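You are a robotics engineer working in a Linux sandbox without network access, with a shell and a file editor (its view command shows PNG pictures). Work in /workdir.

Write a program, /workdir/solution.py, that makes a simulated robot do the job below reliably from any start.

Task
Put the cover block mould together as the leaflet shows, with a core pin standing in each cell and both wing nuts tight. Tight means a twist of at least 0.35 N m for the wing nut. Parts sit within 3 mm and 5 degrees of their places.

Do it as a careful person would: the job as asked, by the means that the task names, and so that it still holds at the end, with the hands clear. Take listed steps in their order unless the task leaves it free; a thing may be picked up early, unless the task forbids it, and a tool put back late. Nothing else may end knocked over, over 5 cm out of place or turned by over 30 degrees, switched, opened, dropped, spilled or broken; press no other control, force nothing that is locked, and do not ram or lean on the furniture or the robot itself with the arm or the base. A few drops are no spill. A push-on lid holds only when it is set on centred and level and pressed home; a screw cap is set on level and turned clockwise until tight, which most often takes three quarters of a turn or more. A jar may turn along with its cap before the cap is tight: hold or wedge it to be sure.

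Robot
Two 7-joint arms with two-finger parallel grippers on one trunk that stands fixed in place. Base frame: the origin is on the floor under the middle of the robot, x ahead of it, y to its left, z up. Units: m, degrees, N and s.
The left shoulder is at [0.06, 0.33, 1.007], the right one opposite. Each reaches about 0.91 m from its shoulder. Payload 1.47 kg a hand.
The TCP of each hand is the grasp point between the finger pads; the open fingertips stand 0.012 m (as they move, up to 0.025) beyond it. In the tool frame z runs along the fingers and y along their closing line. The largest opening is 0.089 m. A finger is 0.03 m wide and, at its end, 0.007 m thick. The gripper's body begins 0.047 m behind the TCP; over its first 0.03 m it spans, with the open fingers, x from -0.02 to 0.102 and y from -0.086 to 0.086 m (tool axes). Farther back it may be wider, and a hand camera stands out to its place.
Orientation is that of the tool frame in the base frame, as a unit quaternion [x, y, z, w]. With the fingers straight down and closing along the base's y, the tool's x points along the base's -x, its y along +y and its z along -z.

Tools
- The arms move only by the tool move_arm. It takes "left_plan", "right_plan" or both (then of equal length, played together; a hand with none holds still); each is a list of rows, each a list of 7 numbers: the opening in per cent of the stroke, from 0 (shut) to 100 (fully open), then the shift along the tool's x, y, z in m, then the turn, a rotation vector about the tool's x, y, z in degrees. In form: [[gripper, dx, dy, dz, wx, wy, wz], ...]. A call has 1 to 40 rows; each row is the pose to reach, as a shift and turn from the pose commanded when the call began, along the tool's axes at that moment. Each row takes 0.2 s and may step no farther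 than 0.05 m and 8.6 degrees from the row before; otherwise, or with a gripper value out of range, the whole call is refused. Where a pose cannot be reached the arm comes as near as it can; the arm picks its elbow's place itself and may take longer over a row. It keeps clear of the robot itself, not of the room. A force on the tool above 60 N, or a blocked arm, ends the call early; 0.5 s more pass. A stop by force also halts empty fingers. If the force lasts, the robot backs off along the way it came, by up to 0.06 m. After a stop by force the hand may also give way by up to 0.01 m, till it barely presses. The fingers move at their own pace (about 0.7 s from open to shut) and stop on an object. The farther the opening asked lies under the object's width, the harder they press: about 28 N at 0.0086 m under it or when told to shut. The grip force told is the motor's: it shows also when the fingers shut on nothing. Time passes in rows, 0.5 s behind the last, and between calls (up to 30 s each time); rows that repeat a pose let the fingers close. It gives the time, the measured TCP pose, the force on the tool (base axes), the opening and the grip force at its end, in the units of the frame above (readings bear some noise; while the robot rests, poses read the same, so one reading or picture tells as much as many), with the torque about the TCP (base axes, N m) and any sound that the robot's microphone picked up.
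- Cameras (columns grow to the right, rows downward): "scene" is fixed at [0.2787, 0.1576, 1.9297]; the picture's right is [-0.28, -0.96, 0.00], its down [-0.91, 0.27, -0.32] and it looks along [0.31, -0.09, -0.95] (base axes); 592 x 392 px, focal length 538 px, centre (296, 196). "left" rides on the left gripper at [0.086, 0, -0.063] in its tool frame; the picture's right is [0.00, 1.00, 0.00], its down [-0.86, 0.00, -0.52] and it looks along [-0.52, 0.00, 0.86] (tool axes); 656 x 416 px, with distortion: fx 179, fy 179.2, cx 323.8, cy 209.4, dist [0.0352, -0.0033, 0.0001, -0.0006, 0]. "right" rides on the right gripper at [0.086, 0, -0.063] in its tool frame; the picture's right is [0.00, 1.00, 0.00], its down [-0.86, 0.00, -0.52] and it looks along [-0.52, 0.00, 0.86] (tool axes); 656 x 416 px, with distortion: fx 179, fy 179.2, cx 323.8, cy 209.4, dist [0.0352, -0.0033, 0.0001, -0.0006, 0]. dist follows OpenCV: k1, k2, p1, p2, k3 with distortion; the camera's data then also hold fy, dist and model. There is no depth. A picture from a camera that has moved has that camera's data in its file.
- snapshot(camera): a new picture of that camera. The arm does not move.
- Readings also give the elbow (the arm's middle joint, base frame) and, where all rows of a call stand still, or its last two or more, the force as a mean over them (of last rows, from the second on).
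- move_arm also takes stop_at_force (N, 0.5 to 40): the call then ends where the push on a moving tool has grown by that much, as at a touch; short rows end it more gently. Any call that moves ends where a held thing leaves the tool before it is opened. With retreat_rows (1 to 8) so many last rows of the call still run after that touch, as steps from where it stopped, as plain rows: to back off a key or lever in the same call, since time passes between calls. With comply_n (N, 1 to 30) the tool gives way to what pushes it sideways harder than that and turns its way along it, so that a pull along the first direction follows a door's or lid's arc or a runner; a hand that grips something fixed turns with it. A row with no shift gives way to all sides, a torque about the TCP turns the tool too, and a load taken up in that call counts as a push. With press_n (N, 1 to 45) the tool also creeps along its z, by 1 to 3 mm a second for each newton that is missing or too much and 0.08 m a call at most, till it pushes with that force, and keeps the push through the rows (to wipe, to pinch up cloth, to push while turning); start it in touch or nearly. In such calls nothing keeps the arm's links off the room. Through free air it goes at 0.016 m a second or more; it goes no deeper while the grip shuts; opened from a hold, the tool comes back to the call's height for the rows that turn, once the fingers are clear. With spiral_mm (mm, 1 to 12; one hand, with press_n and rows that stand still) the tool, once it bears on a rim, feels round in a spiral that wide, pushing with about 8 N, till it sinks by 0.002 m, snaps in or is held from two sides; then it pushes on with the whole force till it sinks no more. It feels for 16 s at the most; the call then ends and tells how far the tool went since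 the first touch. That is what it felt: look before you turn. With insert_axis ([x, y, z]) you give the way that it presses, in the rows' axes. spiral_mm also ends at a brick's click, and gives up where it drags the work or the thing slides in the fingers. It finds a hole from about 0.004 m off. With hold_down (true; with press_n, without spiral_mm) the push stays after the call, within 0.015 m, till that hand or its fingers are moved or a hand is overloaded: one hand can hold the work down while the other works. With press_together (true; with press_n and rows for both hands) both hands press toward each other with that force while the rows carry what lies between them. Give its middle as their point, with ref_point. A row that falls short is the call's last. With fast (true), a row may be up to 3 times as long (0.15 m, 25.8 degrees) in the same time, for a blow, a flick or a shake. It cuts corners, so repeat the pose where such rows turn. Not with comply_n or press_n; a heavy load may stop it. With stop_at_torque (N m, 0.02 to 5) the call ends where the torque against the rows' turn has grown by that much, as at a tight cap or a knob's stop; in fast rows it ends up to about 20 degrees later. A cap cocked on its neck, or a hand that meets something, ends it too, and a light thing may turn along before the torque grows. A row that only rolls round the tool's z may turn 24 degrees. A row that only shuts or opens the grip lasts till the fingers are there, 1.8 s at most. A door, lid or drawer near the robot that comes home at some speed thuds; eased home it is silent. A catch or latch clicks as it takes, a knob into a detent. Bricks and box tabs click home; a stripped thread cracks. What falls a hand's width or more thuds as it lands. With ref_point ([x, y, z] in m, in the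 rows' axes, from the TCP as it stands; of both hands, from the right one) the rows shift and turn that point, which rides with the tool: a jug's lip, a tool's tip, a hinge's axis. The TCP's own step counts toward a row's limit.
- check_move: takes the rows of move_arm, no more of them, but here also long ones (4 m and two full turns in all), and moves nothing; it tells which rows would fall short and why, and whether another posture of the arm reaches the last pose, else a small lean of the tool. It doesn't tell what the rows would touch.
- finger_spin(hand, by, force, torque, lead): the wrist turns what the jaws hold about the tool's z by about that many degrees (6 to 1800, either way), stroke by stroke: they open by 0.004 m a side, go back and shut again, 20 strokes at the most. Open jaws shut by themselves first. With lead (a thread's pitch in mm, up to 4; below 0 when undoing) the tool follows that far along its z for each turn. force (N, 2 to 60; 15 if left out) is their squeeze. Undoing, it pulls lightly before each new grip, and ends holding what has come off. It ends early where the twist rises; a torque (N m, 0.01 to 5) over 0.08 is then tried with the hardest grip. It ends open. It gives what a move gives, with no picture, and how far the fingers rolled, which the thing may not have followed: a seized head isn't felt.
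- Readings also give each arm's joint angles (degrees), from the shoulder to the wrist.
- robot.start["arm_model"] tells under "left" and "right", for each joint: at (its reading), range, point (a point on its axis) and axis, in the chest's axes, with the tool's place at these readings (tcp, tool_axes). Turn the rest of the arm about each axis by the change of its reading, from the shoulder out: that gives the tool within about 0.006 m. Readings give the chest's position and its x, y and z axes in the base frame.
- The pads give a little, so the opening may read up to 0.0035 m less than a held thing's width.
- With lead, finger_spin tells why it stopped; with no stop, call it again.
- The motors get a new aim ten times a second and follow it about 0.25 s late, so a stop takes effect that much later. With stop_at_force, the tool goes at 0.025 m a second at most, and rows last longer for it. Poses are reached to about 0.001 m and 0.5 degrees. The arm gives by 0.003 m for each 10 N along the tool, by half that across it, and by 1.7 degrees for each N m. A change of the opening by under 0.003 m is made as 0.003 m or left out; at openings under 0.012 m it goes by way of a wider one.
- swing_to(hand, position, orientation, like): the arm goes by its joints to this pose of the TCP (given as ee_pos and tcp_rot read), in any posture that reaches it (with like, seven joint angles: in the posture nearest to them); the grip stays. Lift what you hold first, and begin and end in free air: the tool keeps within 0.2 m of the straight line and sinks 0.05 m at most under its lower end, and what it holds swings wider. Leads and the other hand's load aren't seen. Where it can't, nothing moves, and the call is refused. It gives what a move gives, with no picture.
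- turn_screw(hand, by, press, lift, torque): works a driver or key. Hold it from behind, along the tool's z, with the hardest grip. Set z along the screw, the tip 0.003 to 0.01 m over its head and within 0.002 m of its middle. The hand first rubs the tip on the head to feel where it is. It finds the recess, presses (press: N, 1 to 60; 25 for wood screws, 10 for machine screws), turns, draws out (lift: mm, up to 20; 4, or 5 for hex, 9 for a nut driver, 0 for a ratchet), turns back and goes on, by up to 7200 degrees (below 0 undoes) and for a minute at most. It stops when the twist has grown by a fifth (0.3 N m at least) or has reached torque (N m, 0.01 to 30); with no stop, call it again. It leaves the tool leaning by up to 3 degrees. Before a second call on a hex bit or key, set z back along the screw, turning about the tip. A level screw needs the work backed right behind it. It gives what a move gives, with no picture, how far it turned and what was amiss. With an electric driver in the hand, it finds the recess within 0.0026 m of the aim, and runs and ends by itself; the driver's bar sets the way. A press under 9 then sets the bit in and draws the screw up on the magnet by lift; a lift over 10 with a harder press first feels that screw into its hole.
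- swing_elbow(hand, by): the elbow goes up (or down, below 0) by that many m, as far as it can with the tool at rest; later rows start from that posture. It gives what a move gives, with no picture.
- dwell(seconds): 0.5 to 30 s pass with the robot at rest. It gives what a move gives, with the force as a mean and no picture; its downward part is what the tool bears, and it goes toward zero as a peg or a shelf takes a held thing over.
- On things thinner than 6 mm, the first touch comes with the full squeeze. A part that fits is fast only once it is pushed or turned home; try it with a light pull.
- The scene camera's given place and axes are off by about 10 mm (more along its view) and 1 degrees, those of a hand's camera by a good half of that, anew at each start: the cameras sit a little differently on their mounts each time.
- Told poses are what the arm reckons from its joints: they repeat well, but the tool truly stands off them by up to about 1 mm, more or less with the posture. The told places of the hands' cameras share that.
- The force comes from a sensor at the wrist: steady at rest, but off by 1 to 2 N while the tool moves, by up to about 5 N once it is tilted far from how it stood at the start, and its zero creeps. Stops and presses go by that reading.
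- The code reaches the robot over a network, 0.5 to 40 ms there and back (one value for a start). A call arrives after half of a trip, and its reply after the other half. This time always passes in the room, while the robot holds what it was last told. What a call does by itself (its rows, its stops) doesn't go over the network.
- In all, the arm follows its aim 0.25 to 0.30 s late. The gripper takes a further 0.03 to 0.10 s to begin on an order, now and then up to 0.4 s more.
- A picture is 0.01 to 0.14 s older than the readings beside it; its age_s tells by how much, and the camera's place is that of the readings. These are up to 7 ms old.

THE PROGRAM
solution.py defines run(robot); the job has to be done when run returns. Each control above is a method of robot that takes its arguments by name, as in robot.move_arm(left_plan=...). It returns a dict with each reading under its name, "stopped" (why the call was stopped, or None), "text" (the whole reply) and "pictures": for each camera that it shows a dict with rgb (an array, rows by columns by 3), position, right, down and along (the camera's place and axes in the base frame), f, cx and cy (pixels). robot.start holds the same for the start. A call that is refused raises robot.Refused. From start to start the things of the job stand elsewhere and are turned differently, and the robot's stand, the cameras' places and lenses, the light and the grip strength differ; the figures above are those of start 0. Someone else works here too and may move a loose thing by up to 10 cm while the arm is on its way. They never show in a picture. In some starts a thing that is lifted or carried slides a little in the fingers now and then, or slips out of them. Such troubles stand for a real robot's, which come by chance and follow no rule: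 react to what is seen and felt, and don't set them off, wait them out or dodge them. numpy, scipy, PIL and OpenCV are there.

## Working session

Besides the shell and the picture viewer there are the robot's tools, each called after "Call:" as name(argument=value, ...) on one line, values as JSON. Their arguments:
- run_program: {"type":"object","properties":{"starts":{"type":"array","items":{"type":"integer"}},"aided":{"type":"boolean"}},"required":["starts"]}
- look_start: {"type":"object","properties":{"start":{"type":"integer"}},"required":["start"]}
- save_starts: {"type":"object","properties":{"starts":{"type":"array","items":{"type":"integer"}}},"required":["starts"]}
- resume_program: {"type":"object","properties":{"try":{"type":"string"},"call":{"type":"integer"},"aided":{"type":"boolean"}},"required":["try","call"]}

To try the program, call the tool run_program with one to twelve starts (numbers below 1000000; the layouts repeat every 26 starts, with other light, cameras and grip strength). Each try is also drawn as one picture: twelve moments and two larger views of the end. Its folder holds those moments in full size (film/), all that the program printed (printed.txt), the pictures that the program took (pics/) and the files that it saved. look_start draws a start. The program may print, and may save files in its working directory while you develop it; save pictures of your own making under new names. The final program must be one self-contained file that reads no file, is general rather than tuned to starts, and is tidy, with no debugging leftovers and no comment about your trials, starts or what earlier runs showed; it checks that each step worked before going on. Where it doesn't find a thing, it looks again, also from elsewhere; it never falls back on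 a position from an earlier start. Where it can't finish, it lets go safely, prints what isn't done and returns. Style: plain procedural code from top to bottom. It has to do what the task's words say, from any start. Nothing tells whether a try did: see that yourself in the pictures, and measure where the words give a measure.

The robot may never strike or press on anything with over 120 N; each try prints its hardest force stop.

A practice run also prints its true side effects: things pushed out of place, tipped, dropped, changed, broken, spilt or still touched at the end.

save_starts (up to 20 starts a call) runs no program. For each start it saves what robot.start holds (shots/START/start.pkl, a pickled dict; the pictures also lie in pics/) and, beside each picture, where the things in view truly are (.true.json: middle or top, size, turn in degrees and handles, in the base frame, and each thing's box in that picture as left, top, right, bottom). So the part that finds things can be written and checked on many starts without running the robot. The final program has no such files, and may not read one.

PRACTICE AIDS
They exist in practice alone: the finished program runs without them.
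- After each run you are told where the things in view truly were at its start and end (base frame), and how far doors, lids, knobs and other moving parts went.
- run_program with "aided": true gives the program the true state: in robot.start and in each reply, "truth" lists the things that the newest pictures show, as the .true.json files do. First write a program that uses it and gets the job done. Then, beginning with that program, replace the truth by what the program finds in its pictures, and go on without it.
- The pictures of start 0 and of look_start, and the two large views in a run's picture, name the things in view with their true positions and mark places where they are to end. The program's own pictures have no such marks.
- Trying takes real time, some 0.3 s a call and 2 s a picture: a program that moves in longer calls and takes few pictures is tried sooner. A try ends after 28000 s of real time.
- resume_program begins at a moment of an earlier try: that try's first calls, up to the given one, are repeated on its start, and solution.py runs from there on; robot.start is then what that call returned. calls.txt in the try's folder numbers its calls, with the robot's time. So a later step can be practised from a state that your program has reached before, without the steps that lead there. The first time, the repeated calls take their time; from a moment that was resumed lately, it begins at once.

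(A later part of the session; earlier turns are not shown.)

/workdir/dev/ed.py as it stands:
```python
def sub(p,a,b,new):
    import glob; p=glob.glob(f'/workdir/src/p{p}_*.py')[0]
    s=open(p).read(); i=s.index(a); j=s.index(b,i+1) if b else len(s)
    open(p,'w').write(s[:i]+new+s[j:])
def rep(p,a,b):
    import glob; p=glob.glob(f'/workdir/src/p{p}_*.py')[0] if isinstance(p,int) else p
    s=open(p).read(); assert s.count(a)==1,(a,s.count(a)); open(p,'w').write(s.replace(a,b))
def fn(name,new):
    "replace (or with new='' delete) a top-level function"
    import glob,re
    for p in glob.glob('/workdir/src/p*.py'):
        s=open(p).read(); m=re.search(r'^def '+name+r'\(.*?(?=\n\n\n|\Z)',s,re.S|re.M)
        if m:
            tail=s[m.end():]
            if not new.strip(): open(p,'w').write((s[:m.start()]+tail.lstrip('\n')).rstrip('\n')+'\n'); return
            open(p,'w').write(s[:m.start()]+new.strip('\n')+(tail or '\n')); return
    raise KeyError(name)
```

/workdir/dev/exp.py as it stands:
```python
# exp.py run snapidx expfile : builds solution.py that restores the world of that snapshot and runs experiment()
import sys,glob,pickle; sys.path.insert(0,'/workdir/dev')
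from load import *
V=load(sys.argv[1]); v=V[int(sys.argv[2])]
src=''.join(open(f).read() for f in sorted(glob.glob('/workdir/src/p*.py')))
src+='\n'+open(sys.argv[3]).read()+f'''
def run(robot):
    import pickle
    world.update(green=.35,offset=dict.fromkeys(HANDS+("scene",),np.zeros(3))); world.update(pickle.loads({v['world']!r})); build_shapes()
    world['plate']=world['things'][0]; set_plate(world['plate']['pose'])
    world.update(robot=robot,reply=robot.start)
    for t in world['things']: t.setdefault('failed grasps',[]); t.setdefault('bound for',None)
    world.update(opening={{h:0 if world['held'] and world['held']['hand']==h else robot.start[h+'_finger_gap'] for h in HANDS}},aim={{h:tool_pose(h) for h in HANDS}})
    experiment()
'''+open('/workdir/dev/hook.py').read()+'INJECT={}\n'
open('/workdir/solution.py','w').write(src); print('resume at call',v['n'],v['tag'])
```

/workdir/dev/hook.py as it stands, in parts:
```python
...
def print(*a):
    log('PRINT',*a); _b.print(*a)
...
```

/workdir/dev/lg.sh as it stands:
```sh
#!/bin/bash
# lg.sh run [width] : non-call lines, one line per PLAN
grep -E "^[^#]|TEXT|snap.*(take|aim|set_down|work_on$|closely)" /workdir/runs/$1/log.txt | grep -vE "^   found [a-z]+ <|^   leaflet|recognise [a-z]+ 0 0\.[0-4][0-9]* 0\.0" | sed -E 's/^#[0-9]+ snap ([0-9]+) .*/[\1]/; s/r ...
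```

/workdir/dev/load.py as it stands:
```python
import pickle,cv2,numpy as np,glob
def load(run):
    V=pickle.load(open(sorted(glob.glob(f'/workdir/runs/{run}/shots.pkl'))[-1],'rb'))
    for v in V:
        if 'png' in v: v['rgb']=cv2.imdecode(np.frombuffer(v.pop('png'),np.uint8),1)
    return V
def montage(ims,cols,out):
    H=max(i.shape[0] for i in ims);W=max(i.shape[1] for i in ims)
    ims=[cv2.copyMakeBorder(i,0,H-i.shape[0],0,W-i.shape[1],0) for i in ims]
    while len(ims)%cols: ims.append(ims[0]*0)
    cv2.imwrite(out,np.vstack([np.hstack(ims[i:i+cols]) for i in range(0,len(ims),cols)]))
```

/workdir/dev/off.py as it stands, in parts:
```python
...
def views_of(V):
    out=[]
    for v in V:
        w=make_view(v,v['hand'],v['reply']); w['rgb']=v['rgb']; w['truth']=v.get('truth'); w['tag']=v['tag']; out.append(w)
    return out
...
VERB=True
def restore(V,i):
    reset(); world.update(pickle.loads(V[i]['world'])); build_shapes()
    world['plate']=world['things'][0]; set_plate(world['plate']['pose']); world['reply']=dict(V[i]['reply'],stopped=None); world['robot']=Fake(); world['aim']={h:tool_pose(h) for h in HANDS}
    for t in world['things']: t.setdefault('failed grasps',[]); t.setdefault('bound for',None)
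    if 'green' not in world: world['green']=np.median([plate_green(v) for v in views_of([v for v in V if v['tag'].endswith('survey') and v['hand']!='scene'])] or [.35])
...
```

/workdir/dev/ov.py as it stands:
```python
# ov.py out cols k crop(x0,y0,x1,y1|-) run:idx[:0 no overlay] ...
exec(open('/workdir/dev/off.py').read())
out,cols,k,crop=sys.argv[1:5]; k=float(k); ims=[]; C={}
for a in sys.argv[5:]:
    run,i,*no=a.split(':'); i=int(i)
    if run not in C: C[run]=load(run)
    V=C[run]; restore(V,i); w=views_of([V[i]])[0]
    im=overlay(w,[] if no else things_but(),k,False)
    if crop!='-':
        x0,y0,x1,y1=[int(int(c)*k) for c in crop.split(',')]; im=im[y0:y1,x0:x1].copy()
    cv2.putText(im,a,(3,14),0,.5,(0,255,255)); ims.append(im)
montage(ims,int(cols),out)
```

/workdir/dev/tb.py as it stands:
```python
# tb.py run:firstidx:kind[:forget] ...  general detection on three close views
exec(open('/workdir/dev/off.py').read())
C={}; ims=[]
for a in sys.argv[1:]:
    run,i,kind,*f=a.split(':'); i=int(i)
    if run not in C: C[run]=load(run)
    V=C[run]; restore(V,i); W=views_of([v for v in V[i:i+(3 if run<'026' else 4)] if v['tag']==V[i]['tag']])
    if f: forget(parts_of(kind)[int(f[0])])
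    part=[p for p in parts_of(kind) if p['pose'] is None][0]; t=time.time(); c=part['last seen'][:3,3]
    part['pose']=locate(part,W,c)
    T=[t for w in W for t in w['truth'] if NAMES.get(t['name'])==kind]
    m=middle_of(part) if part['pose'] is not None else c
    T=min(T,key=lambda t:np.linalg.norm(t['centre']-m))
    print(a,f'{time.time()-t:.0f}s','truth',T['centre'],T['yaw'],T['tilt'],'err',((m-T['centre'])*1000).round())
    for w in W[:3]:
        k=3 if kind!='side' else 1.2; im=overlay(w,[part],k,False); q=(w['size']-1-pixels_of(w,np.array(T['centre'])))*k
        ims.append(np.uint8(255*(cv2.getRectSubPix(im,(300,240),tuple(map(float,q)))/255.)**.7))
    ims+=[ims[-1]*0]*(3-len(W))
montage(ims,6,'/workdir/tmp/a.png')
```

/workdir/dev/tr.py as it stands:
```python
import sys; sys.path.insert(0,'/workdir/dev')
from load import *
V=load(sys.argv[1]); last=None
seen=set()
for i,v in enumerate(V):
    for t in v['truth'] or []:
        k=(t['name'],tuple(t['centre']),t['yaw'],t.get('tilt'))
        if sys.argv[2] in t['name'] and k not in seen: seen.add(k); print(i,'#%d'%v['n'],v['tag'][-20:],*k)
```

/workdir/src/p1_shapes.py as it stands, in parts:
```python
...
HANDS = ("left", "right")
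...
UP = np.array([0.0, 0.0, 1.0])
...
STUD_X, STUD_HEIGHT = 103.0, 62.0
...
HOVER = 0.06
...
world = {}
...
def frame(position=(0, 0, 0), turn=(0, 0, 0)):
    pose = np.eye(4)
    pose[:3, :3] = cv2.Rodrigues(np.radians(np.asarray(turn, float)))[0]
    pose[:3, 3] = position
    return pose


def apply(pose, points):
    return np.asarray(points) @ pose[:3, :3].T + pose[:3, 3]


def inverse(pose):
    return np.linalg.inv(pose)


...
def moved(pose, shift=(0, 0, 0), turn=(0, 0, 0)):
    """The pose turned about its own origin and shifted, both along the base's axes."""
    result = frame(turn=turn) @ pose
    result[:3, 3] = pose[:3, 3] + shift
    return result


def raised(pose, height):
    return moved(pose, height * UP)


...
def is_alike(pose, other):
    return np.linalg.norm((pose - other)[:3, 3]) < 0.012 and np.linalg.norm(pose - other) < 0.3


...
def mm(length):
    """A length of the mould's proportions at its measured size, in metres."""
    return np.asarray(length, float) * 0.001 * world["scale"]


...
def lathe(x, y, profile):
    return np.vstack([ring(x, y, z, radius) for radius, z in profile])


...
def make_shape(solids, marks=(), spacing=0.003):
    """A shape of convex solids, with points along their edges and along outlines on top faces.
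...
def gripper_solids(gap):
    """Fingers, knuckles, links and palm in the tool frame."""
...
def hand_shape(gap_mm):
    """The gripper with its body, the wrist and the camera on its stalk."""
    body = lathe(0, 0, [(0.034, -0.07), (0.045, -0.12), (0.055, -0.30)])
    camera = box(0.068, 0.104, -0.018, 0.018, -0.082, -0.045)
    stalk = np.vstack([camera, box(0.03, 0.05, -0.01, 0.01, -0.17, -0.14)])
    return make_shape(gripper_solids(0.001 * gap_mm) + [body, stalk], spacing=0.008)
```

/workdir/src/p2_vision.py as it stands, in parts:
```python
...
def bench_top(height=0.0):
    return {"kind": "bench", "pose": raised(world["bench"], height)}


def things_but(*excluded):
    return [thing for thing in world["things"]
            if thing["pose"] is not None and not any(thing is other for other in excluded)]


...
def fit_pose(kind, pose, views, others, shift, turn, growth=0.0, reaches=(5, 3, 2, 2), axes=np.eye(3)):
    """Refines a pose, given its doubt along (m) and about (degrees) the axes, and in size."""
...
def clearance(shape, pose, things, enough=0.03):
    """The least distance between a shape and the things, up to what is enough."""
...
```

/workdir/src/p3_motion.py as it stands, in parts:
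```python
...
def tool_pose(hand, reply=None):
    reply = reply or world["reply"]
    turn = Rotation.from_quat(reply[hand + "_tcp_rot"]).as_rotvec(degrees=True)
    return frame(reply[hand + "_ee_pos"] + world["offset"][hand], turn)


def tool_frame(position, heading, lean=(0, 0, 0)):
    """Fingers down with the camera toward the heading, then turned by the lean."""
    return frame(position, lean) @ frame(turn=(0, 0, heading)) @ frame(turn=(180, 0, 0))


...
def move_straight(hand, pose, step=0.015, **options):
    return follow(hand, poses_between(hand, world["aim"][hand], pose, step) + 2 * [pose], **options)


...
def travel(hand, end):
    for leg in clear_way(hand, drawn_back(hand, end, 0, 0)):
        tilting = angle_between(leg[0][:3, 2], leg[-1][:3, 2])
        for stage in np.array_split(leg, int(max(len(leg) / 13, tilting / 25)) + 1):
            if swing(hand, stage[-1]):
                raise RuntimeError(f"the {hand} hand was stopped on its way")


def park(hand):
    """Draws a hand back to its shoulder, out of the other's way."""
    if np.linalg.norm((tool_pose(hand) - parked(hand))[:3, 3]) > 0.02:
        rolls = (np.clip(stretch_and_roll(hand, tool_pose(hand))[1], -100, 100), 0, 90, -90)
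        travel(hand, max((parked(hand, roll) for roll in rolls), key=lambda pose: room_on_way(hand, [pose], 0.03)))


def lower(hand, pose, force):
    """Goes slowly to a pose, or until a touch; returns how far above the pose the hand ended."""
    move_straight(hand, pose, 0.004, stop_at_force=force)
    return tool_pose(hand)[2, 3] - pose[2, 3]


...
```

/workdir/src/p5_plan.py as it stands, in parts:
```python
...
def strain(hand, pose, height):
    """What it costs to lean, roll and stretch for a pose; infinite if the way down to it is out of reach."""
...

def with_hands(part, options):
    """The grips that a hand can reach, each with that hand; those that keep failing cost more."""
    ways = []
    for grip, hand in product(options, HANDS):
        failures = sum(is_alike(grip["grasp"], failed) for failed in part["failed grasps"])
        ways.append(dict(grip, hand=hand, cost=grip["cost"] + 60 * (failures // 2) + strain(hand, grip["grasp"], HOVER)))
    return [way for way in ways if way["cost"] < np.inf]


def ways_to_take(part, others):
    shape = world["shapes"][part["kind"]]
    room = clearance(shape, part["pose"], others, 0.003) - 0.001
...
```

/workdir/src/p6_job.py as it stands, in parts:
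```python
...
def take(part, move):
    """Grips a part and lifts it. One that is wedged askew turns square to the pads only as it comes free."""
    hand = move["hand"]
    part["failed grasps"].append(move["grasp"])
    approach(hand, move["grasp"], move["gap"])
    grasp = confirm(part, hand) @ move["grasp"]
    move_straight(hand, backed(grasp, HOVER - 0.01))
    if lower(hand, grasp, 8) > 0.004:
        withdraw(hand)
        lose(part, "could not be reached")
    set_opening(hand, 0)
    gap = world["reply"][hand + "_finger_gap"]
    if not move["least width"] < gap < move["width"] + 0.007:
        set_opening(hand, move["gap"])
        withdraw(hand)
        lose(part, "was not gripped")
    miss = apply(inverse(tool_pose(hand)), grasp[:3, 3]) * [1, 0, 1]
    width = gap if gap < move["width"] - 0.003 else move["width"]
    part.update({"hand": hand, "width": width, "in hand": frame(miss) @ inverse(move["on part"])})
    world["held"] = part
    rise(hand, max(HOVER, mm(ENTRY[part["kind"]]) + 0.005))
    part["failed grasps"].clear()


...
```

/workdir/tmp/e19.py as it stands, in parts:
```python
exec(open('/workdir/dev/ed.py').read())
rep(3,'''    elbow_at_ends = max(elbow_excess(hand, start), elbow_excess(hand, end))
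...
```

View /workdir/tmp/a.png

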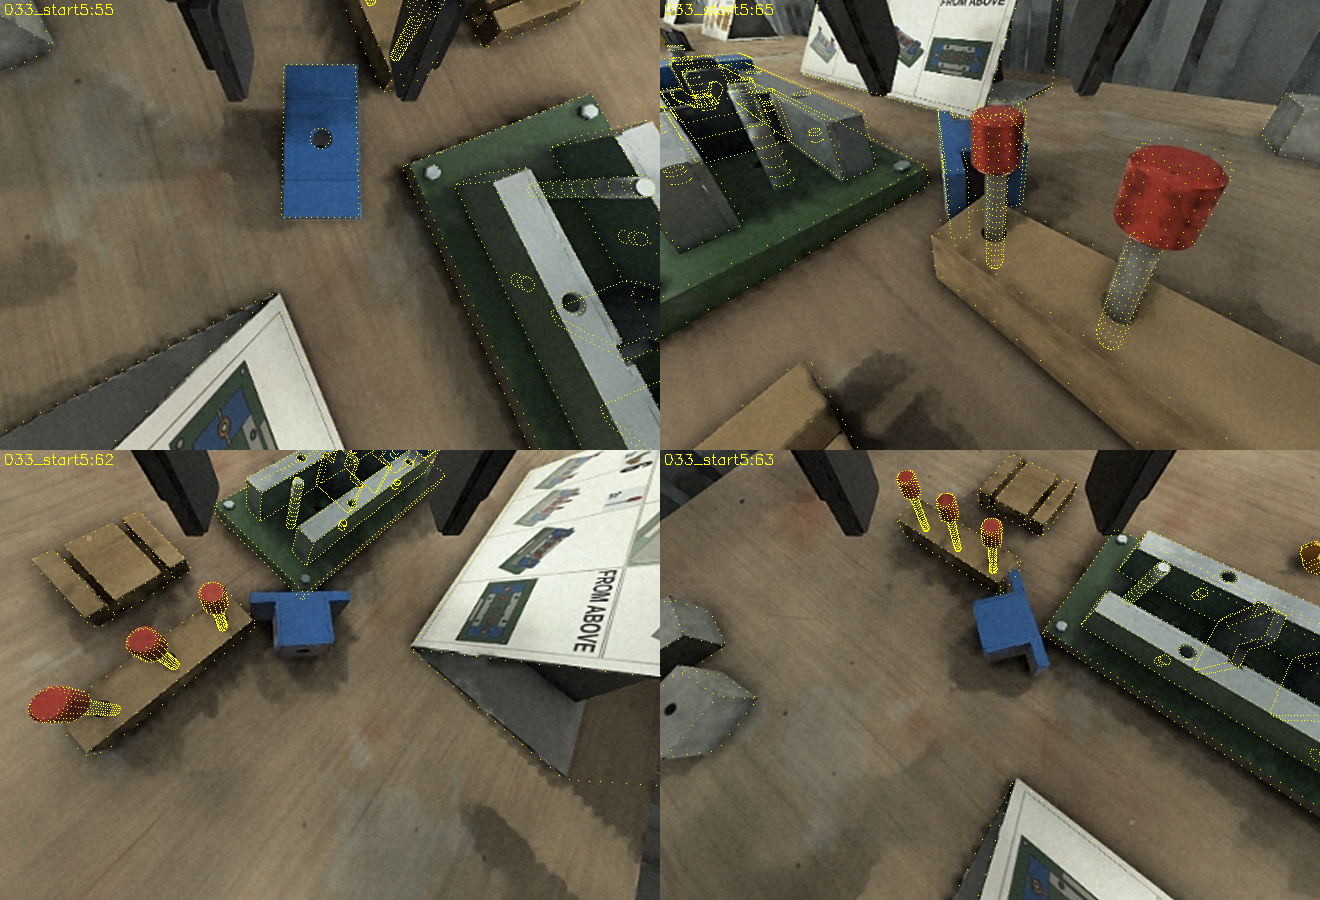

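```bash
cd /workdir && cat > tmp/t.py <<'EOF'
exec(open('/workdir/dev/off.py').read())
V=load('033_start5'); restore(V,65)
s=tool_pose('right'); s[:3,3]=np.array([0.742, -0.0978, 0.7934])+world['offset']['right']
H=hand_shape(74)
for t in things_but()+[bench_top()]:
    for k,sol in enumerate(H['solids']):
        c=clearance(make_shape([sol],spacing=.002),s,[t],.03)
        if c<.016: print(t['kind'],t['pose'][:3,3].round(3),k,round(c*1000,1), apply(inverse(s),t['pose'][:3,3]+(0.07*UP if t['kind']=='pin' else 0)).round(3))
EOF
python3 tmp/t.py; grep -E "take/lower.*STOP" runs/033_start5/log.txt | cut -c1-200;  grep -A2 "snap 85" runs/033_start5/log.txt | cut -c1-200; grep -A4 "snap 85" runs/033_start5/log.txt | tail -2| cut -c1-200
```

```text
plate [0.644 0.07  0.756] 0 10.8 [-0.028  0.187  0.059]
side [0.678 0.074 0.756] 1 13.5 [-0.05   0.165  0.072]
block [ 0.767 -0.104  0.761] 0 8.9 [ 0.004 -0.023  0.034]
block [ 0.767 -0.104  0.761] 1 13.6 [ 0.004 -0.023  0.034]
block [ 0.767 -0.104  0.761] 3 10.3 [ 0.004 -0.023  0.034]
block [ 0.767 -0.104  0.761] 4 10.4 [ 0.004 -0.023  0.034]
pin [ 0.705 -0.143  0.746] 5 14.2 [ 0.038 -0.006 -0.049]
pin [ 0.705 -0.143  0.746] 6 8.4 [ 0.038 -0.006 -0.049]
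pin [ 0.705 -0.143  0.746] 7 15.6 [ 0.038 -0.006 -0.049]
pin [ 0.705 -0.143  0.746] 8 15.3 [ 0.038 -0.006 -0.049]
pin [ 0.71  -0.191  0.746] 8 15.1 [ 0.065 -0.042 -0.065]
pin rack [ 0.71  -0.19   0.741] 8 14.9 [ 0.102 -0.042  0.001]
divider rack [ 0.608 -0.18   0.74 ] 8 15.7 [ 0.157  0.038 -0.03 ]
#315 t542 work_on/take/lower r [0.742, -0.0978, 0.7934] n15 g74 err[1.6 0.3 7.2] 0.5d sr0.544,-145 {'stop_at_force': 8} F[1.2, 0.4, 1.3] M[-0.1, 0.21, 0.04] gap73.9/0.1 j[18, 47, -1, 87, 36, 23, 122] 
#334 t584 work_on/take/lower r [0.7419, -0.0982, 0.7938] n15 g74 err[-0.4 -1.2  7.6] 0.1d sr0.544,-144 {'stop_at_force': 8} F[0.5, 0.5, 0.8] M[-0.12, 0.15, -0.01] gap73.9/0.1 j[18, 47, 0, 87, 37, 24, 
#353 t625 work_on/take/lower r [0.7408, -0.0997, 0.7938] n15 g74 err[-1.4 -2.6  7.4] 0.1d sr0.543,-144 {'stop_at_force': 8} F[0.2, 0.4, 0.8] M[-0.11, 0.13, -0.01] gap73.9/0.1 j[18, 47, 0, 87, 37, 24, 
#372 t668 work_on/take/lower r [0.7431, -0.0987, 0.7932] n15 g74 err[-0.2 -2.6  7. ] 0.2d sr0.544,-144 {'stop_at_force': 8} F[0.8, 0.6, 0.4] M[-0.11, 0.12, 0.01] gap73.9/0.1 j[18, 47, 0, 87, 37, 24, 1
#389 snap 85 right work_on/take/confirm
   recognise block 0 0.952 0.751 <0.7661 -0.1057 0.7615 y145.7 t90.0>
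#390 t706 work_on/take r [0.7252, -0.115, 0.8293] n3 g74 err[ 0.   0.3 -0.2] 0.3d sr0.523,-144  F[1.0, 0.6, -0.3] M[-0.06, 0.13, 0.02] gap73.9/0.0 j[17, 39, 0, 93, 36, 25, 120]
#391 t710 work_on/take/lower r [0.7423, -0.0971, 0.7865] n15 g74 err[-0.3  0.4  0.3] 0.3d sr0.545,-144 {'stop_at_force': 8} F[1.0, 0.5, -0.3] M[-0.05, 0.13, 0.02] gap73.9/0.1 j[18, 48, 0, 86, 37, 23, 
#392 t711 work_on/take/set_opening r [0.7425, -0.0971, 0.7871] n1 g0 err[-0.1  0.4  0.9] 0.3d sr0.544,-144  F[1.9, 1.8, 1.7] M[0.03, 0.13, 0.04] gap46.9/27.3 j[17, 48, 0, 87, 37, 23, 121]
```

```bash
cd /workdir && grep -E "snap 2[0-3] " runs/033_start5/log.txt; cat > tmp/x_probe.py <<'EOF'
def experiment():
    park("right"); h="left"
    top=apply(world["plate"]["pose"],mm((-STUD_X,0,STUD_HEIGHT)))
    R=tool_frame((0,0,0),96,frame(turn=(0,0,6))[:3,:3]@np.array([-35.,0,0]))
    def at(x,y,z): return moved(R,top-apply(R,(x,y,z)))
    slab=dict(world["plate"],kind="slab")
    travel(h,raised(at(.06,0,-.03),.03))
    for x in (.032,.044,.056,.068,.085,.1):
        out=[]
        for y in (-.044,-.036,-.028,-.015,0,.028,.036,.044):
            z=-.03
            while z>-.1 and clearance(hand_shape(89),at(x,y,z-.003),[slab],.02)>.004: z-=.003
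            move_straight(h,at(x,y,-.03))
            s=move_straight(h,at(x,y,z),.002,stop_at_force=3)
            p=apply(inverse(tool_pose(h)),top)
            out.append(f"{y*1000:.0f}:{'T' if s else '-'}{p[2]*1000:.0f}({clearance(hand_shape(89),tool_pose(h),[world['plate']],.03)*1000:.0f})")
            move_straight(h,at(x,y,-.03))
        print(x,' '.join(out))
EOF
python3 dev/exp.py 033_start5 23 tmp/x_probe.py
```

```text
#59 snap 20 right survey/look_over_bench
#61 snap 21 right survey/look_over_bench
#63 snap 22 right survey/look_over_bench
#70 snap 23 left work_on/take/confirm
resume at call 70 work_on/take/confirm
```

Call:
resume_program(try="033_start5", call=63, aided=true)

```text
start 5: the program ran to its end; ended at 525 s after 162 calls; force stops 1, the hardest at 60 N; side effects: none; picture: runs/034_start5/film.png
truly, at the start (base frame, m): mould side middle [0.47, 0.249, 0.759], turned -7.0 degrees; divider plate middle [0.606, -0.155, 0.774], turned -84.0 degrees; end block middle [0.531, 0.489, 0.764], turned -132.0 degrees; mould side middle [0.51, 0.348, 0.759], turned 0.0 degrees; divider plate middle [0.61, -0.202, 0.774], turned -84.0 degrees; end block middle [0.777, -0.09, 0.764], turned -16.0 degrees; core pin middle [0.705, -0.142, 0.782], turned -84.0 degrees; core pin middle [0.709, -0.189, 0.782], turned -84.0 degrees; core pin middle [0.714, -0.236, 0.782], turned -84.0 degrees; wing nut middle [0.631, 0.264, 0.752], turned -151.0 degrees; wing nut middle [0.504, 0.08, 0.752], turned 108.0 degrees
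truly, at the end (base frame, m): mould side middle [0.47, 0.249, 0.759], turned -7.0 degrees; divider plate middle [0.606, -0.155, 0.774], turned -84.0 degrees; end block middle [0.531, 0.489, 0.764], turned -132.0 degrees; mould side middle [0.51, 0.348, 0.759], turned 0.0 degrees; divider plate middle [0.61, -0.202, 0.774], turned -84.0 degrees; end block middle [0.777, -0.09, 0.764], turned -16.0 degrees; core pin middle [0.705, -0.142, 0.782], turned -84.0 degrees; core pin middle [0.709, -0.189, 0.782], turned -84.0 degrees; core pin middle [0.714, -0.236, 0.782], turned -84.0 degrees; wing nut middle [0.631, 0.264, 0.752], turned -151.0 degrees; wing nut middle [0.504, 0.08, 0.752], turned 108.0 degrees; leaflet middle [0.886, 0.204, 0.866], turned -80.0 degrees
0.032 -44:--63(5) -36:--63(5) -28:--63(5) -15:--62(5) 0:--63(5) 28:--60(6) 36:--59(6) 44:--60(4)
0.044 -44:--70(4) -36:--69(4) -28:--69(4) -15:--70(1) 0:--70(1) 28:--69(4) 36:--70(4) 44:--69(3)
0.056 -44:--79(3) -36:--79(3) -28:--78(4) -15:--79(-7) 0:--79(-12) 28:--79(3) 36:--79(3) 44:--78(4)
0.068 -44:--85(5) -36:--85(5) -28:--85(6) -15:--84(-7) 0:T-81(-17) 28:--84(5) 36:--83(6) 44:--84(6)
0.085 -44:--96(5) -36:--96(6) -28:--96(5) -15:T-70(-7) 0:T-67(-18) 28:--97(5) 36:--96(6) 44:--97(4)
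0.1 -44:--102(6) -36:--102(6) -28:--103(5) -15:T-71(-5) 0:T-67(-8) 28:--102(6) 36:--102(6) 44:--101(6)
```

```bash
cd /workdir && cat > tmp/t.py <<'EOF'
exec(open('/workdir/dev/off.py').read()); VERB=False
ims=[]
for run in ('033_start5','033_start15','033_start13'):
    V=load(run); restore(V,23); W=views_of(V[1:23])
    for sx,sy in product((-1,1),(-1,1)):
        best=None
        for r,h in product((5,6,7),(3,4,5,6)):
            world['shapes']['b']=make_shape([mm(lathe(0,0,[(r,0),(r,h)]))],spacing=.001)
            for gx,gy in ((138,58),(136,56),(140,60)):
                p,s=fit_pose('b',world['plate']['pose']@frame(mm((sx*gx,sy*gy,0))),W,[],(.003,.003,0),(0,0,0))
                if best is None or s>best[0]: best=(round(s,2),r,h,(apply(inverse(world['plate']['pose']),p[:3,3])/mm(1)).round(1))
        print(run,best)
V=load('033_start5'); restore(V,65)
s=tool_pose('right'); s[:3,3]=np.array([0.742, -0.0978, 0.7934])+world['offset']['right']
print((apply(inverse(world['plate']['pose'])@s,gripper_solids(.074)[0])/mm(1)).round())
EOF
python3 tmp/t.py
```

```text
033_start5 (np.float64(0.74), 5, 5, array([-138.5,  -59.2,    0. ]))
033_start5 (np.float64(0.69), 5, 4, array([-139. ,   58.9,    0. ]))
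033_start5 (np.float64(0.73), 5, 3, array([139.1, -59.3,   0. ]))
033_start5 (np.float64(0.74), 5, 3, array([139.2,  58.9,   0. ]))
033_start15 (np.float64(0.73), 5, 4, array([-138.9,  -59.4,    0. ]))
033_start15 (np.float64(0.76), 5, 3, array([-139.1,   59.4,    0. ]))
033_start15 (np.float64(0.79), 5, 4, array([138.6, -59.3,   0. ]))
033_start15 (np.float64(0.68), 5, 3, array([139.3,  58.9,   0. ]))
033_start13 (np.float64(0.7), 5, 5, array([-138.3,  -59.1,    0. ]))
033_start13 (np.float64(0.73), 5, 3, array([-139.4,   58.9,    0. ]))
033_start13 (np.float64(0.7), 5, 4, array([138.7, -59.2,   0. ]))
033_start13 (np.float64(0.67), 5, 4, array([139. ,  59.1,   0. ]))
[[149.  70.  48.]
 [142.  77.  31.]
 [143.  65.  48.]
 [137.  72.  31.]
 [166.  49.  32.]
 [160.  56.  15.]
 [161.  44.  32.]
 [155.  51.  15.]]
```

```bash
cd /workdir && grep -E "^#315 " runs/033_start5/log.txt | cut -c200-; grep -E "^ *31[45]\b" runs/033_start5/calls.txt | cut -c1-600; python3 dev/tr.py 033_start5 pin | head -12; grep -hE "take/lower.*STOP" runs/02[5-9]*/log.txt runs/033*/log.txt | cut -c1-130,200-300 | head -20
```

```text
 STOP row 15 (right hand): the force on the tool changed by as much as was asked; the commanded
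314 538.0 s move_arm
315 541.6 s move_arm
0 #4 survey core pin (0.705, -0.142, 0.782) -84.0 0
0 #4 survey core pin (0.709, -0.189, 0.782) -84.0 0
0 #4 survey core pin (0.714, -0.236, 0.782) -84.0 0
71 #339 d_again/look_closely core pin (0.706, -0.141, 0.782) -84.0 4
76 #358 d_again/look_closely core pin (0.706, -0.141, 0.782) -83.0 4
81 #377 d_again/look_closely core pin (0.703, -0.143, 0.782) -82.0 4
109 #675 work_on/insert/aim core pin (0.64, 0.124, 0.806) -34.0 2
110 #681 insert/let_pin_stand core pin (0.635, 0.122, 0.78) -34.0 7
111 #684 insert/let_pin_stand core pin (0.635, 0.123, 0.78) -33.0 7
112 #688 insert/let_pin_stand core pin (0.638, 0.123, 0.78) -32.0 0
113 #693 work_on/take/confirm core pin (0.637, 0.119, 0.78) -32.0 9
114 #702 work_on/insert/aim core pin (0.644, 0.071, 0.806) -69.0 0
#315 t542 work_on/take/lower r [0.742, -0.0978, 0.7934] n15 g74 err[1.6 0.3 7.2] 0.5d sr0.544,-145 {'stop_at_force': 8} F[1.2, 0.4 STOP row 15 (right hand): the force on the tool changed by as much as was asked; the commanded
#334 t584 work_on/take/lower r [0.7419, -0.0982, 0.7938] n15 g74 err[-0.4 -1.2  7.6] 0.1d sr0.544,-144 {'stop_at_force': 8} F[0.5, 120] STOP row 14 (right hand): the force on the tool changed by as much as was asked; the commanded
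#353 t625 work_on/take/lower r [0.7408, -0.0997, 0.7938] n15 g74 err[-1.4 -2.6  7.4] 0.1d sr0.543,-144 {'stop_at_force': 8} F[0.2, 121] STOP row 14 (right hand): the force on the tool changed by as much as was asked; the commanded
#372 t668 work_on/take/lower r [0.7431, -0.0987, 0.7932] n15 g74 err[-0.2 -2.6  7. ] 0.2d sr0.544,-144 {'stop_at_force': 8} F[0.8,121] STOP row 14 (right hand): the force on the tool changed by as much as was asked; the commanded
```

```bash
cd /workdir && cat > tmp/e20.py <<'EOF'
exec(open('/workdir/dev/ed.py').read())
rep(6,'if lower(hand, grasp, 8) > 0.004:','if lower(hand, grasp, 8) > 0.008:')
fn('with_hands','''
def with_hands(part, options):
    """The grips that a hand can reach, each with that hand; those that keep failing cost more, then drop out."""
    ways = []
    for grip, hand in product(options, HANDS):
        failures = sum(is_alike(grip["grasp"], failed) for failed in part["failed grasps"])
        cost = grip["cost"] + strain(hand, grip["grasp"], HOVER) + 80 * (failures == 2)
        if failures <= 2 and cost < np.inf:
            ways.append(dict(grip, hand=hand, cost=cost))
    return ways
''')
EOF
python3 tmp/e20.py; for r in 033_start10 033_start11 033_start12; do dev/lg.sh $r 420 | grep -E "pin"; done; dev/lg.sh 033_start6 420 | grep -E "side"
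```

```text
PLAN pin (-56.0, 0, -12.0, 0) right 108 .03 [1. -22. 0] False [65] r 0 1.0 1.0 [66] r 0 1.0 .60 ih [.1 -.1 -0] [. -. 0] plate .90 [-.7 -. 0] [. . -.04] short -.0 r 0 .86 .83 
PLAN pin (0, 0, -12.0, 0) right 82 .03 [1. -7. 0] False [68] r 0 .72 .87 
 PRINT INJECT pin end work_on/insert/aim 
 PRINT Setback: a pin slipped out of the fingers [69] [70] [71] [72] found pin bench .52 
PLAN pin (0, 0, -12.0, 0) left 64 .03 [-. . 0] False [73] r 0 .56 1.0 [74] r 0 .74 .51 ih [. .3 -1.1] [-.1 1.2 0] plate .76 [-.8 .2 0] [. . -.05] short 12.2 short again 11.0 #534 the left tool went since the first touch: [-.0012, -.0027 short after spiral 1.7 r 0 .12 .50 
PLAN pin (56.0, 0, -12.0, 0) right 54 .03 [-. -. 0] False [76] r 0 .93 .75 [77] r 0 .97 .51 ih [.7 . 1.1] [-. 1. -0] plate .86 [-.3 .3 0] [. . .09] short -.8 r 0 .81 1.0 [79] [80] [81] r 0 .86 .83 sits [-.8 -.7 .5] [. . -0] r 0 .32 .49 
 PRINT Setback: a pin does not sit in its place r 0 .96 .88 sits [-.1 -.3 -.1] [.3 -.3 -0] [82] [83] [84] [85] r 0 .28 .44 found pin tumbled .87 found pin tumbled .88 sits [-3. -.4 7.5] [-.4 33.5 -3.7] 
PLAN pin (0, 0, -12.0, 0) right 142 .03 [18. 2. -0] False [86] r 0 .97 .5 
 PRINT Setback: a pin was not gripped [87] [88] [89] [90] r 0 .25 .44 found pin tumbled .85 found pin tumbled .88 sits [-2.7 -.6 7.5] [18.9 29.9 6.5] 
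PLAN pin (0, 0, -12.0, 0) right 133 .03 [11. -1. 0] False [91] r 0 .80 .97 
 PRINT Setback: a pin was not gripped [92] [93] [94] [95] r 0 .26 .48 found pin tumbled .93 found pin tumbled .93 sits [-2.6 -.2 7.1] [26. 26.5 83.9] 
PLAN pin (0, 0, -12.0, 0) right 141 .03 [11. 1. -0] False [96] r 0 .96 .95 [97] r 0 .95 .63 ih [.6 -. -.3] [-. .4 -0] plate .87 [-.4 -.2 0] [. . -.07] short -1.4 r 0 .93 .85 [99] [100] [101] r 0 .87 .83 sits [-.6 -.8 .7] [-.1 -.1 -0] r 0 .79 .79 sits [-.2 -.4 .3] [.5 .1 -0] r 0 .93 .88 sits [-.2 -.2 .2] [.2 .1 -0] 
PLAN pin (-56.0, 0, -12.0, 0) left 114 .03 [-19. -12. 0] False [63] r 0 .92 1.0 
 PRINT INJECT pin end work_on/insert/aim 
 PRINT Setback: a pin slipped out of the fingers [64] [65] [66] [67] r 0 .26 .10 r 6 .89 .56 found pin fitted .89 sits [-8.9 -.5 2.1] [1.1 -16.2 -.2] 
PLAN rescue pin ('left', 113, (.0174), ([-., ., 0])) [68] r 0 1.0 .58 [69] r 0 1.0 .24 ih [-.6 .3 .6] [-.1 .9 0] [70] [71] [72] [73] found pin bench .85 
PLAN pin (-56.0, 0, -12.0, 0) left 151 .03 [-1. -23. 0] ('STOPOVER', True, ([.632, .336, .732])) [74] r 0 .92 .5 
 PRINT Setback: a pin slipped out of the fingers [75] [76] [77] [78] found pin bench .87 
PLAN pin (-56.0, 0, -12.0, 0) left 158 .03 [-9. -23. 0] ('STOPOVER', True, ([.632, .336, .732])) [79] r 0 .92 .5 [80] r 0 .83 .47 ih [-.2 -. 1.6] [. -. -0] 
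PLAN pin (-56.0, 0, -12.0, 0) left 54 .03 [-. . 0] False [81] r 0 .68 .52 [82] r 0 .9 .25 r 3 .77 .60 ih [.2 .1 11.5] [-. -2.2 -0] plate .98 [. -.1 0] [. . -.01] short -3.2 r 0 .31 .63 r 6 .93 .64 r 0 1.0 .40 r 0 1.0 .61 
PLAN pin (0, 0, -12.0, 0) right 92 .03 [. -7. 0] False [86] r 0 .65 .85 [87] r 0 .91 .5 ih [.8 -. .8] [. 1. 0] plate .83 [-.4 .6 0] [. . -.06] short -.7 r 0 .79 .74 r 0 .76 .70 r 0 .72 .87 
PLAN pin (56.0, 0, -12.0, 0) right 58 .03 [-. -. 0] False [91] r 0 .8 .75 [92] r 0 .56 .5 ih [.6 . .5] [. 1. 0] plate .79 [-.1 .2 0] [. . .05] short -.5 r 0 .34 .98 r 2 .82 .99 r 3 .83 1.0 r 12 .84 .99 r 0 .33 .97 r 2 .54 .73 r 6 .58 .59 r 0 .2 .45 r 1 .84 .74 r 0 .69 .73 r 0 .78 .99 [98] [99] [100] r 0 .96 .83 sits [1.4 -.2 -.3] [.3 3. 0] 
 PRINT Setback: a pin does not sit in its place r 0 .94 .79 sits [. -.1 0] [.4 -.2 -0] r 0 .96 .82 sits [2. .2 .2] [-.3 3.5 0] 
 PRINT Setback: a pin does not sit in its place [101] [102] [103] [104] r 0 .95 .79 r 0 .94 .85 found pin fitted .95 [105] [106] [107] [108] r 0 .95 .0 r 0 .96 .81 found pin fitted .97 sits [2. .2 .2] [-.2 3.3 -0] 
PLAN pin (56.0, 0, -12.0, 0) left 95 .03 [3. . -0] False [109] r 0 .89 .75 [110] r 0 .86 .26 ih [-. -.1 -.5] [. .2 0] plate .92 [-. -.2 0] [. . -.03] short .7 r 0 .77 .44 sits [1.9 -. .4] [.3 3. -0] 
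PLAN pin (-56.0, 0, -12.0, 0) left 91 .03 [3. -. 0] False [112] r 0 1.0 .75 [113] r 0 .92 .28 ih [.7 -. .5] [. 1.1 0] plate .95 [-. .1 0] [. . -.07] short -.3 r 0 .85 .71 [115] [116] [117] r 0 .95 .82 sits [-.2 -.2 .6] [.1 .1 -0] r 0 .94 .79 sits [.1 -.1 .4] [.6 . -0] r 0 .94 .82 sits [.2 -.1 .6] [.5 . -0] 
PLAN pin (-56.0, 0, -12.0, 0) right 85 .03 [-1. -7. 0] False [88] r 0 .91 .89 
 PRINT INJECT pin mid work_on/insert/travel 
 PRINT Setback: a pin slipped out of the fingers [89] [90] [91] [92] found pin bench .72 
PLAN pin (-56.0, 0, -12.0, 0) right 85 .03 [2. -7. 0] False [93] r 0 .88 .89 [94] r 0 .95 .5 ih [-1.5 .2 -.4] [-.1 -1.5 -0] plate .82 [.1 -.7 0] [. . .04] short .5 r 0 .95 .75 
PLAN pin (0, 0, -12.0, 0) right 59 .03 [-. -. 0] False [96] r 0 .80 .78 [97] r 0 .70 .5 ih [-1. -.3 1.1] [. -.8 -0] plate .90 [.1 -.3 0] [. . .09] short 1.5 short again 1.6 #738 the right tool went since the first touch: [-.0015, -.004 short after spiral -1.1 r 0 .82 1.0 
PLAN pin (56.0, 0, -12.0, 0) right 57 .03 [-. . 0] False [99] r 0 .85 .78 [100] r 0 .89 .5 ih [-.7 -.3 .9] [. .2 0] plate .81 [. -.1 0] [. . .12] short -.8 r 0 .90 1.0 [102] [103] [104] r 0 .84 .67 sits [-. .2 1.7] [-. .3 -0] r 0 .97 .73 sits [.2 .9 1.6] [.2 .1 -0] r 0 .84 .79 sits [.1 .2 1.3] [.1 -.3 0] 
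PLAN side (0, 36, 0, 180) left 89 .04 [1. -1. 0] False [23] r 0 .97 1.0 
 PRINT INJECT side mid work_on/insert/travel 
 PRINT Setback: a side slipped out of the fingers [24] [25] [26] [27] r 0 .22 .15 found side tumbled .88 
PLAN side (0, 36, 0, 180) left 35 .04 [. -2. 0] False [28] r 0 .97 .99 [29] r 0 .98 1.0 ih [-.8 .5 -.2] [.2 -.1 -.1] plate .55 [-.8 -.4 0] [. . .11] short 8.3 short again -.3 
PLAN side (0, -36, 0, 0) left 22 .04 [-. -. 0] False [30] r 0 .98 .96 
 PRINT Setback: a side was not gripped [31] [32] [33] [34] found side bench .94 
PLAN side (0, -36, 0, 0) left 21 .04 [-. -. 0] False [35] r 0 .98 .96 [36] r 0 1.0 1.0 ih [-. .9 -.3] [.3 .2 -0] plate .92 [-.1 .1 0] [. . -.03] short -.2 [37] [38] [39] r 0 .96 .76 sits [.2 -.6 -1.3] [.5 .3 .1] r 0 .92 .95 sits [-.4 -. -.5] [-.4 -. -0] 
```

```bash
cd /workdir && python3 dev/tr.py 033_start10 pin | sed -n 4,16p; python3 dev/tr.py 033_start12 pin | sed -n 4,16p; grep -A12 "snap 97 " runs/033_start12/log.txt | cut -c1-210;  python3 dev/ov.py tmp/a.png 3 3 255,190,400,330 033_start10:73 033_start10:74 033_start10:75 033_start12:96 033_start12:97 033_start12:100
```

```text
66 #480 work_on/insert/aim core pin (0.67, 0.113, 0.803) 5.0 1
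67 #486 insert/let_pin_stand core pin (0.67, 0.113, 0.775) 5.0 0
69 #513 d_again/look_closely core pin (0.687, 0.068, 0.779) -100.0 31
74 #530 work_on/insert/aim core pin (0.674, 0.057, 0.805) 173.0 7
75 #539 insert/let_pin_stand core pin (0.674, 0.056, 0.783) 173.0 34
77 #558 work_on/insert/aim core pin (0.678, -0.007, 0.803) 3.0 1
78 #564 insert/let_pin_stand core pin (0.678, -0.007, 0.775) 4.0 0
87 #609 d_again/look_closely core pin (0.673, 0.056, 0.783) 173.0 34
97 #657 work_on/insert/aim core pin (0.674, 0.053, 0.805) -8.0 0
98 #663 insert/let_pin_stand core pin (0.674, 0.053, 0.775) -8.0 0
89 #694 d_again/look_closely core pin (0.713, -0.281, 0.791) -129.0 4
94 #714 work_on/insert/aim core pin (0.702, -0.008, 0.815) -60.0 3
95 #720 insert/let_pin_stand core pin (0.702, -0.009, 0.789) -60.0 0
97 #734 work_on/insert/aim core pin (0.695, -0.061, 0.816) -66.0 1
98 #743 insert/let_pin_stand core pin (0.696, -0.063, 0.789) -65.0 0
100 #757 work_on/insert/aim core pin (0.689, -0.116, 0.815) -5.0 0
101 #763 insert/let_pin_stand core pin (0.69, -0.118, 0.789) -5.0 1
102 #768 inspect/look_closely core pin (0.69, -0.118, 0.789) -5.0 0
#734 snap 97 right work_on/insert/aim
   recognise pin 0 0.703 0.5 <0.6947 -0.0645 0.7777 y143.5 t0.9>
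   in hand change [-1.  -0.3  1.1] [ 0.  -0.8 -0. ]
   plate 0.905 [ 0.1 -0.3  0. ] [0.   0.   0.09]
#735 t1238 work_on/insert/aim r [0.6943, -0.064, 0.8532] n3 g0 err[-0.2  0.1 -0.2] 0.2d sr0.618,61  F[0.7, 0.2, 0.0] M[-0.07, 0.12, 0.02] gap17.5/27.9 j[22, 52, 1, 59, 0, 69, -61]
#736 t1240 work_on/insert/lower r [0.6954, -0.0637, 0.8461] n8 g0 err[ 0.9  0.4 13.5] 0.3d sr0.619,61 {'stop_at_force': 10} F[0.6, 0.3, 0.5] M[-0.09, 0.11, 0.02] gap17.5/28.4 j[22, 52, 2, 59, 0, 69, -61] STOP r
   short 10.5
#737 t1241 work_on/insert/lower r [0.6948, -0.0644, 0.8462] n6 g0 err[ 0.3 -0.3 13.6] 0.6d sr0.615,62 {'stop_at_force': 16} F[1.0, 0.4, 1.0] M[-0.09, 0.13, 0.02] gap17.5/27.4 j[21, 52, 2, 60, 0, 67, -62] STOP r
   short again 10.6
#738 t1246 work_on/insert r [0.6937, -0.0682, 0.8345] n3 g0 err[ -1.1  -3.8 -11.7] 0.5d sr0.609,62 TEXT the right tool went since the first touch: [-0.0015, -0.004, -0.0118] {'press_n': 10, 'spiral_mm': 4, 'ins
#739 t1247 work_on/insert/lower r [0.6939, -0.0681, 0.8345] n3 g0 err[0.2 0.1 1.9] 0.0d sr0.610,62 {'stop_at_force': 8} F[-0.3, -0.2, 3.5] M[-0.12, 0.17, 0.01] gap17.2/28.2 j[21, 51, 2, 63, -1, 64, -61]
   short after spiral -1.1
#740 t1248 work_on/insert/let_pin_stand r [0.6948, -0.0662, 0.8345] n3 g0 err[ 0.3 -2.1 -0. ] 0.5d sr0.616,62  F[0.2, -2.6, 2.1] M[-0.34, 0.15, 0.02] gap17.2/28.2 j[22, 53, 2, 60, -1, 67, -61]
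```

View /workdir/tmp/a.png

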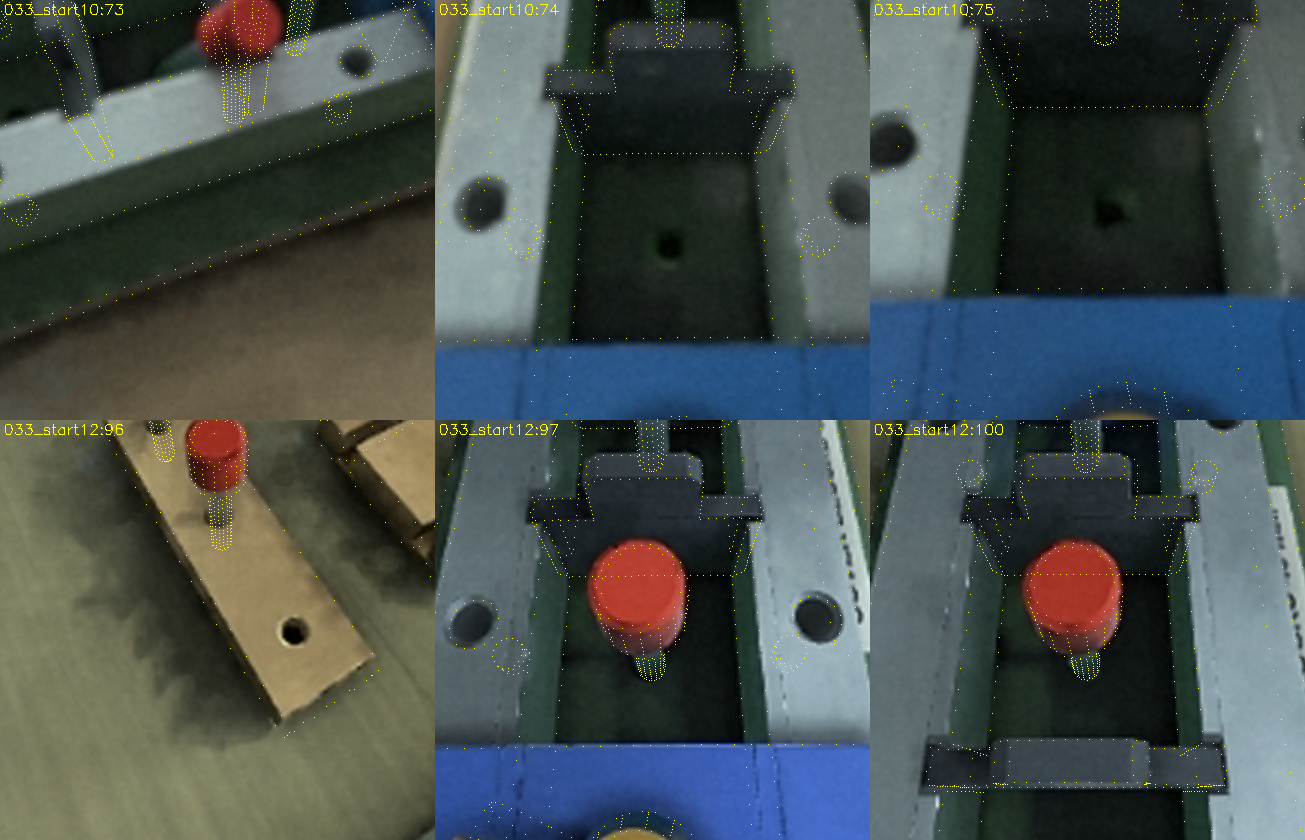

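```bash
cd /workdir && for s in 86 91 96; do grep -A5 "snap $s " runs/033_start10/log.txt | tail -3 | cut -c1-220; done; python3 dev/tb.py 033_start10:69:pin 033_start10:87:pin
```

```text
#599 t1034 work_on/take/lower r [0.6752, 0.0335, 0.8243] n15 g39 err[-0.3  0.   1. ] 0.3d sr0.610,65 {'stop_at_force': 8} F[0.4, 0.9, 0.3] M[-0.14, 0.05, 0.01] gap40.0/0.1 j[26, 54, 1, 62, 20, 58, -74]
#600 t1036 work_on/take/set_opening r [0.6756, 0.0333, 0.8245] n1 g0 err[ 0.1 -0.2  1.2] 0.4d sr0.610,66  F[2.7, 1.2, 0.4] M[-0.11, 0.03, 0.01] gap27.7/28.0 j[26, 54, 1, 62, 20, 58, -74]
#601 t1036 work_on/take/set_opening r [0.6757, 0.0333, 0.8245] n1 g39 err[ 0.2 -0.2  1.2] 0.2d sr0.611,66  F[0.3, 0.8, 0.4] M[-0.14, 0.03, 0.01] gap39.2/0.0 j[25, 54, 1, 62, 20, 58, -75]
#625 t1084 work_on/take/lower r [0.6748, 0.0361, 0.8238] n15 g39 err[-0.2 -0.2 -0. ] 0.2d sr0.616,-112 {'stop_at_force': 8} F[0.1, 0.6, 0.4] M[-0.1, 0.02, 0.0] gap39.2/0.1 j[28, 55, 0, 60, 11, 60, 107]
#626 t1085 work_on/take/set_opening r [0.6748, 0.0361, 0.8239] n1 g0 err[-0.2 -0.2  0.1] 0.2d sr0.616,-112  F[0.6, 0.8, 0.8] M[-0.09, 0.05, 0.0] gap28.0/28.3 j[28, 55, 0, 59, 11, 60, 107]
#627 t1086 work_on/take/set_opening r [0.6748, 0.0361, 0.8239] n1 g39 err[-0.2 -0.2  0.1] 0.2d sr0.616,-112  F[0.2, 0.6, 0.5] M[-0.12, 0.04, 0.0] gap39.2/0.0 j[28, 55, 0, 59, 11, 60, 107]
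#651 t1133 work_on/take/lower r [0.6764, 0.0365, 0.8235] n15 g39 err[ 0.1 -0.6  0.2] 0.2d sr0.627,-115 {'stop_at_force': 8} F[0.2, 0.3, 0.4] M[-0.07, 0.03, 0.01] gap39.2/0.1 j[28, 59, 0, 52, 12, 66, 111]
#652 t1134 work_on/take/set_opening r [0.679, 0.0371, 0.8264] n1 g0 err[ 2.7 -0.   3.1] 0.4d sr0.628,-115  F[5.1, 2.5, 1.8] M[-0.07, -0.06, 0.05] gap18.8/27.8 j[28, 59, 0, 52, 12, 65, 111]
#653 t1136 work_on/take/rise r [0.6761, 0.0368, 0.8836] n7 g0 err[-0.2 -0.3  0.3] 0.2d sr0.635,-116  F[0.0, 0.5, 0.0] M[-0.09, 0.01, 0.0] gap18.8/28.0 j[28, 57, 0, 47, 11, 74, 112]
   recognise pin 0 0.181 0.0 <0.6742 0.0531 0.7342 y-86.2 t1.7>
   recognise pin 0 0.117 0.0 <0.6781 -0.0075 0.7362 y-86.2 t0.6>
   found pin bench 0.529 <0.6966 0.0774 0.7368 y-164.2 t0.0>
033_start10:69:pin 9s truth [0.687, 0.068, 0.779] -100.0 31 err [10.  9. -1.]
   recognise pin 0 0.25 0.446 <0.6768 0.0546 0.7364 y-86.1 t4.9>
   found pin tumbled 0.853 <0.6730 0.0775 0.7490 y16.2 t33.6>
   found pin tumbled 0.882 <0.6730 0.0775 0.7490 y-19.9 t33.7>
033_start10:87:pin 8s truth [0.673, 0.056, 0.783] 173.0 34 err [ 1. -1. -0.]
```

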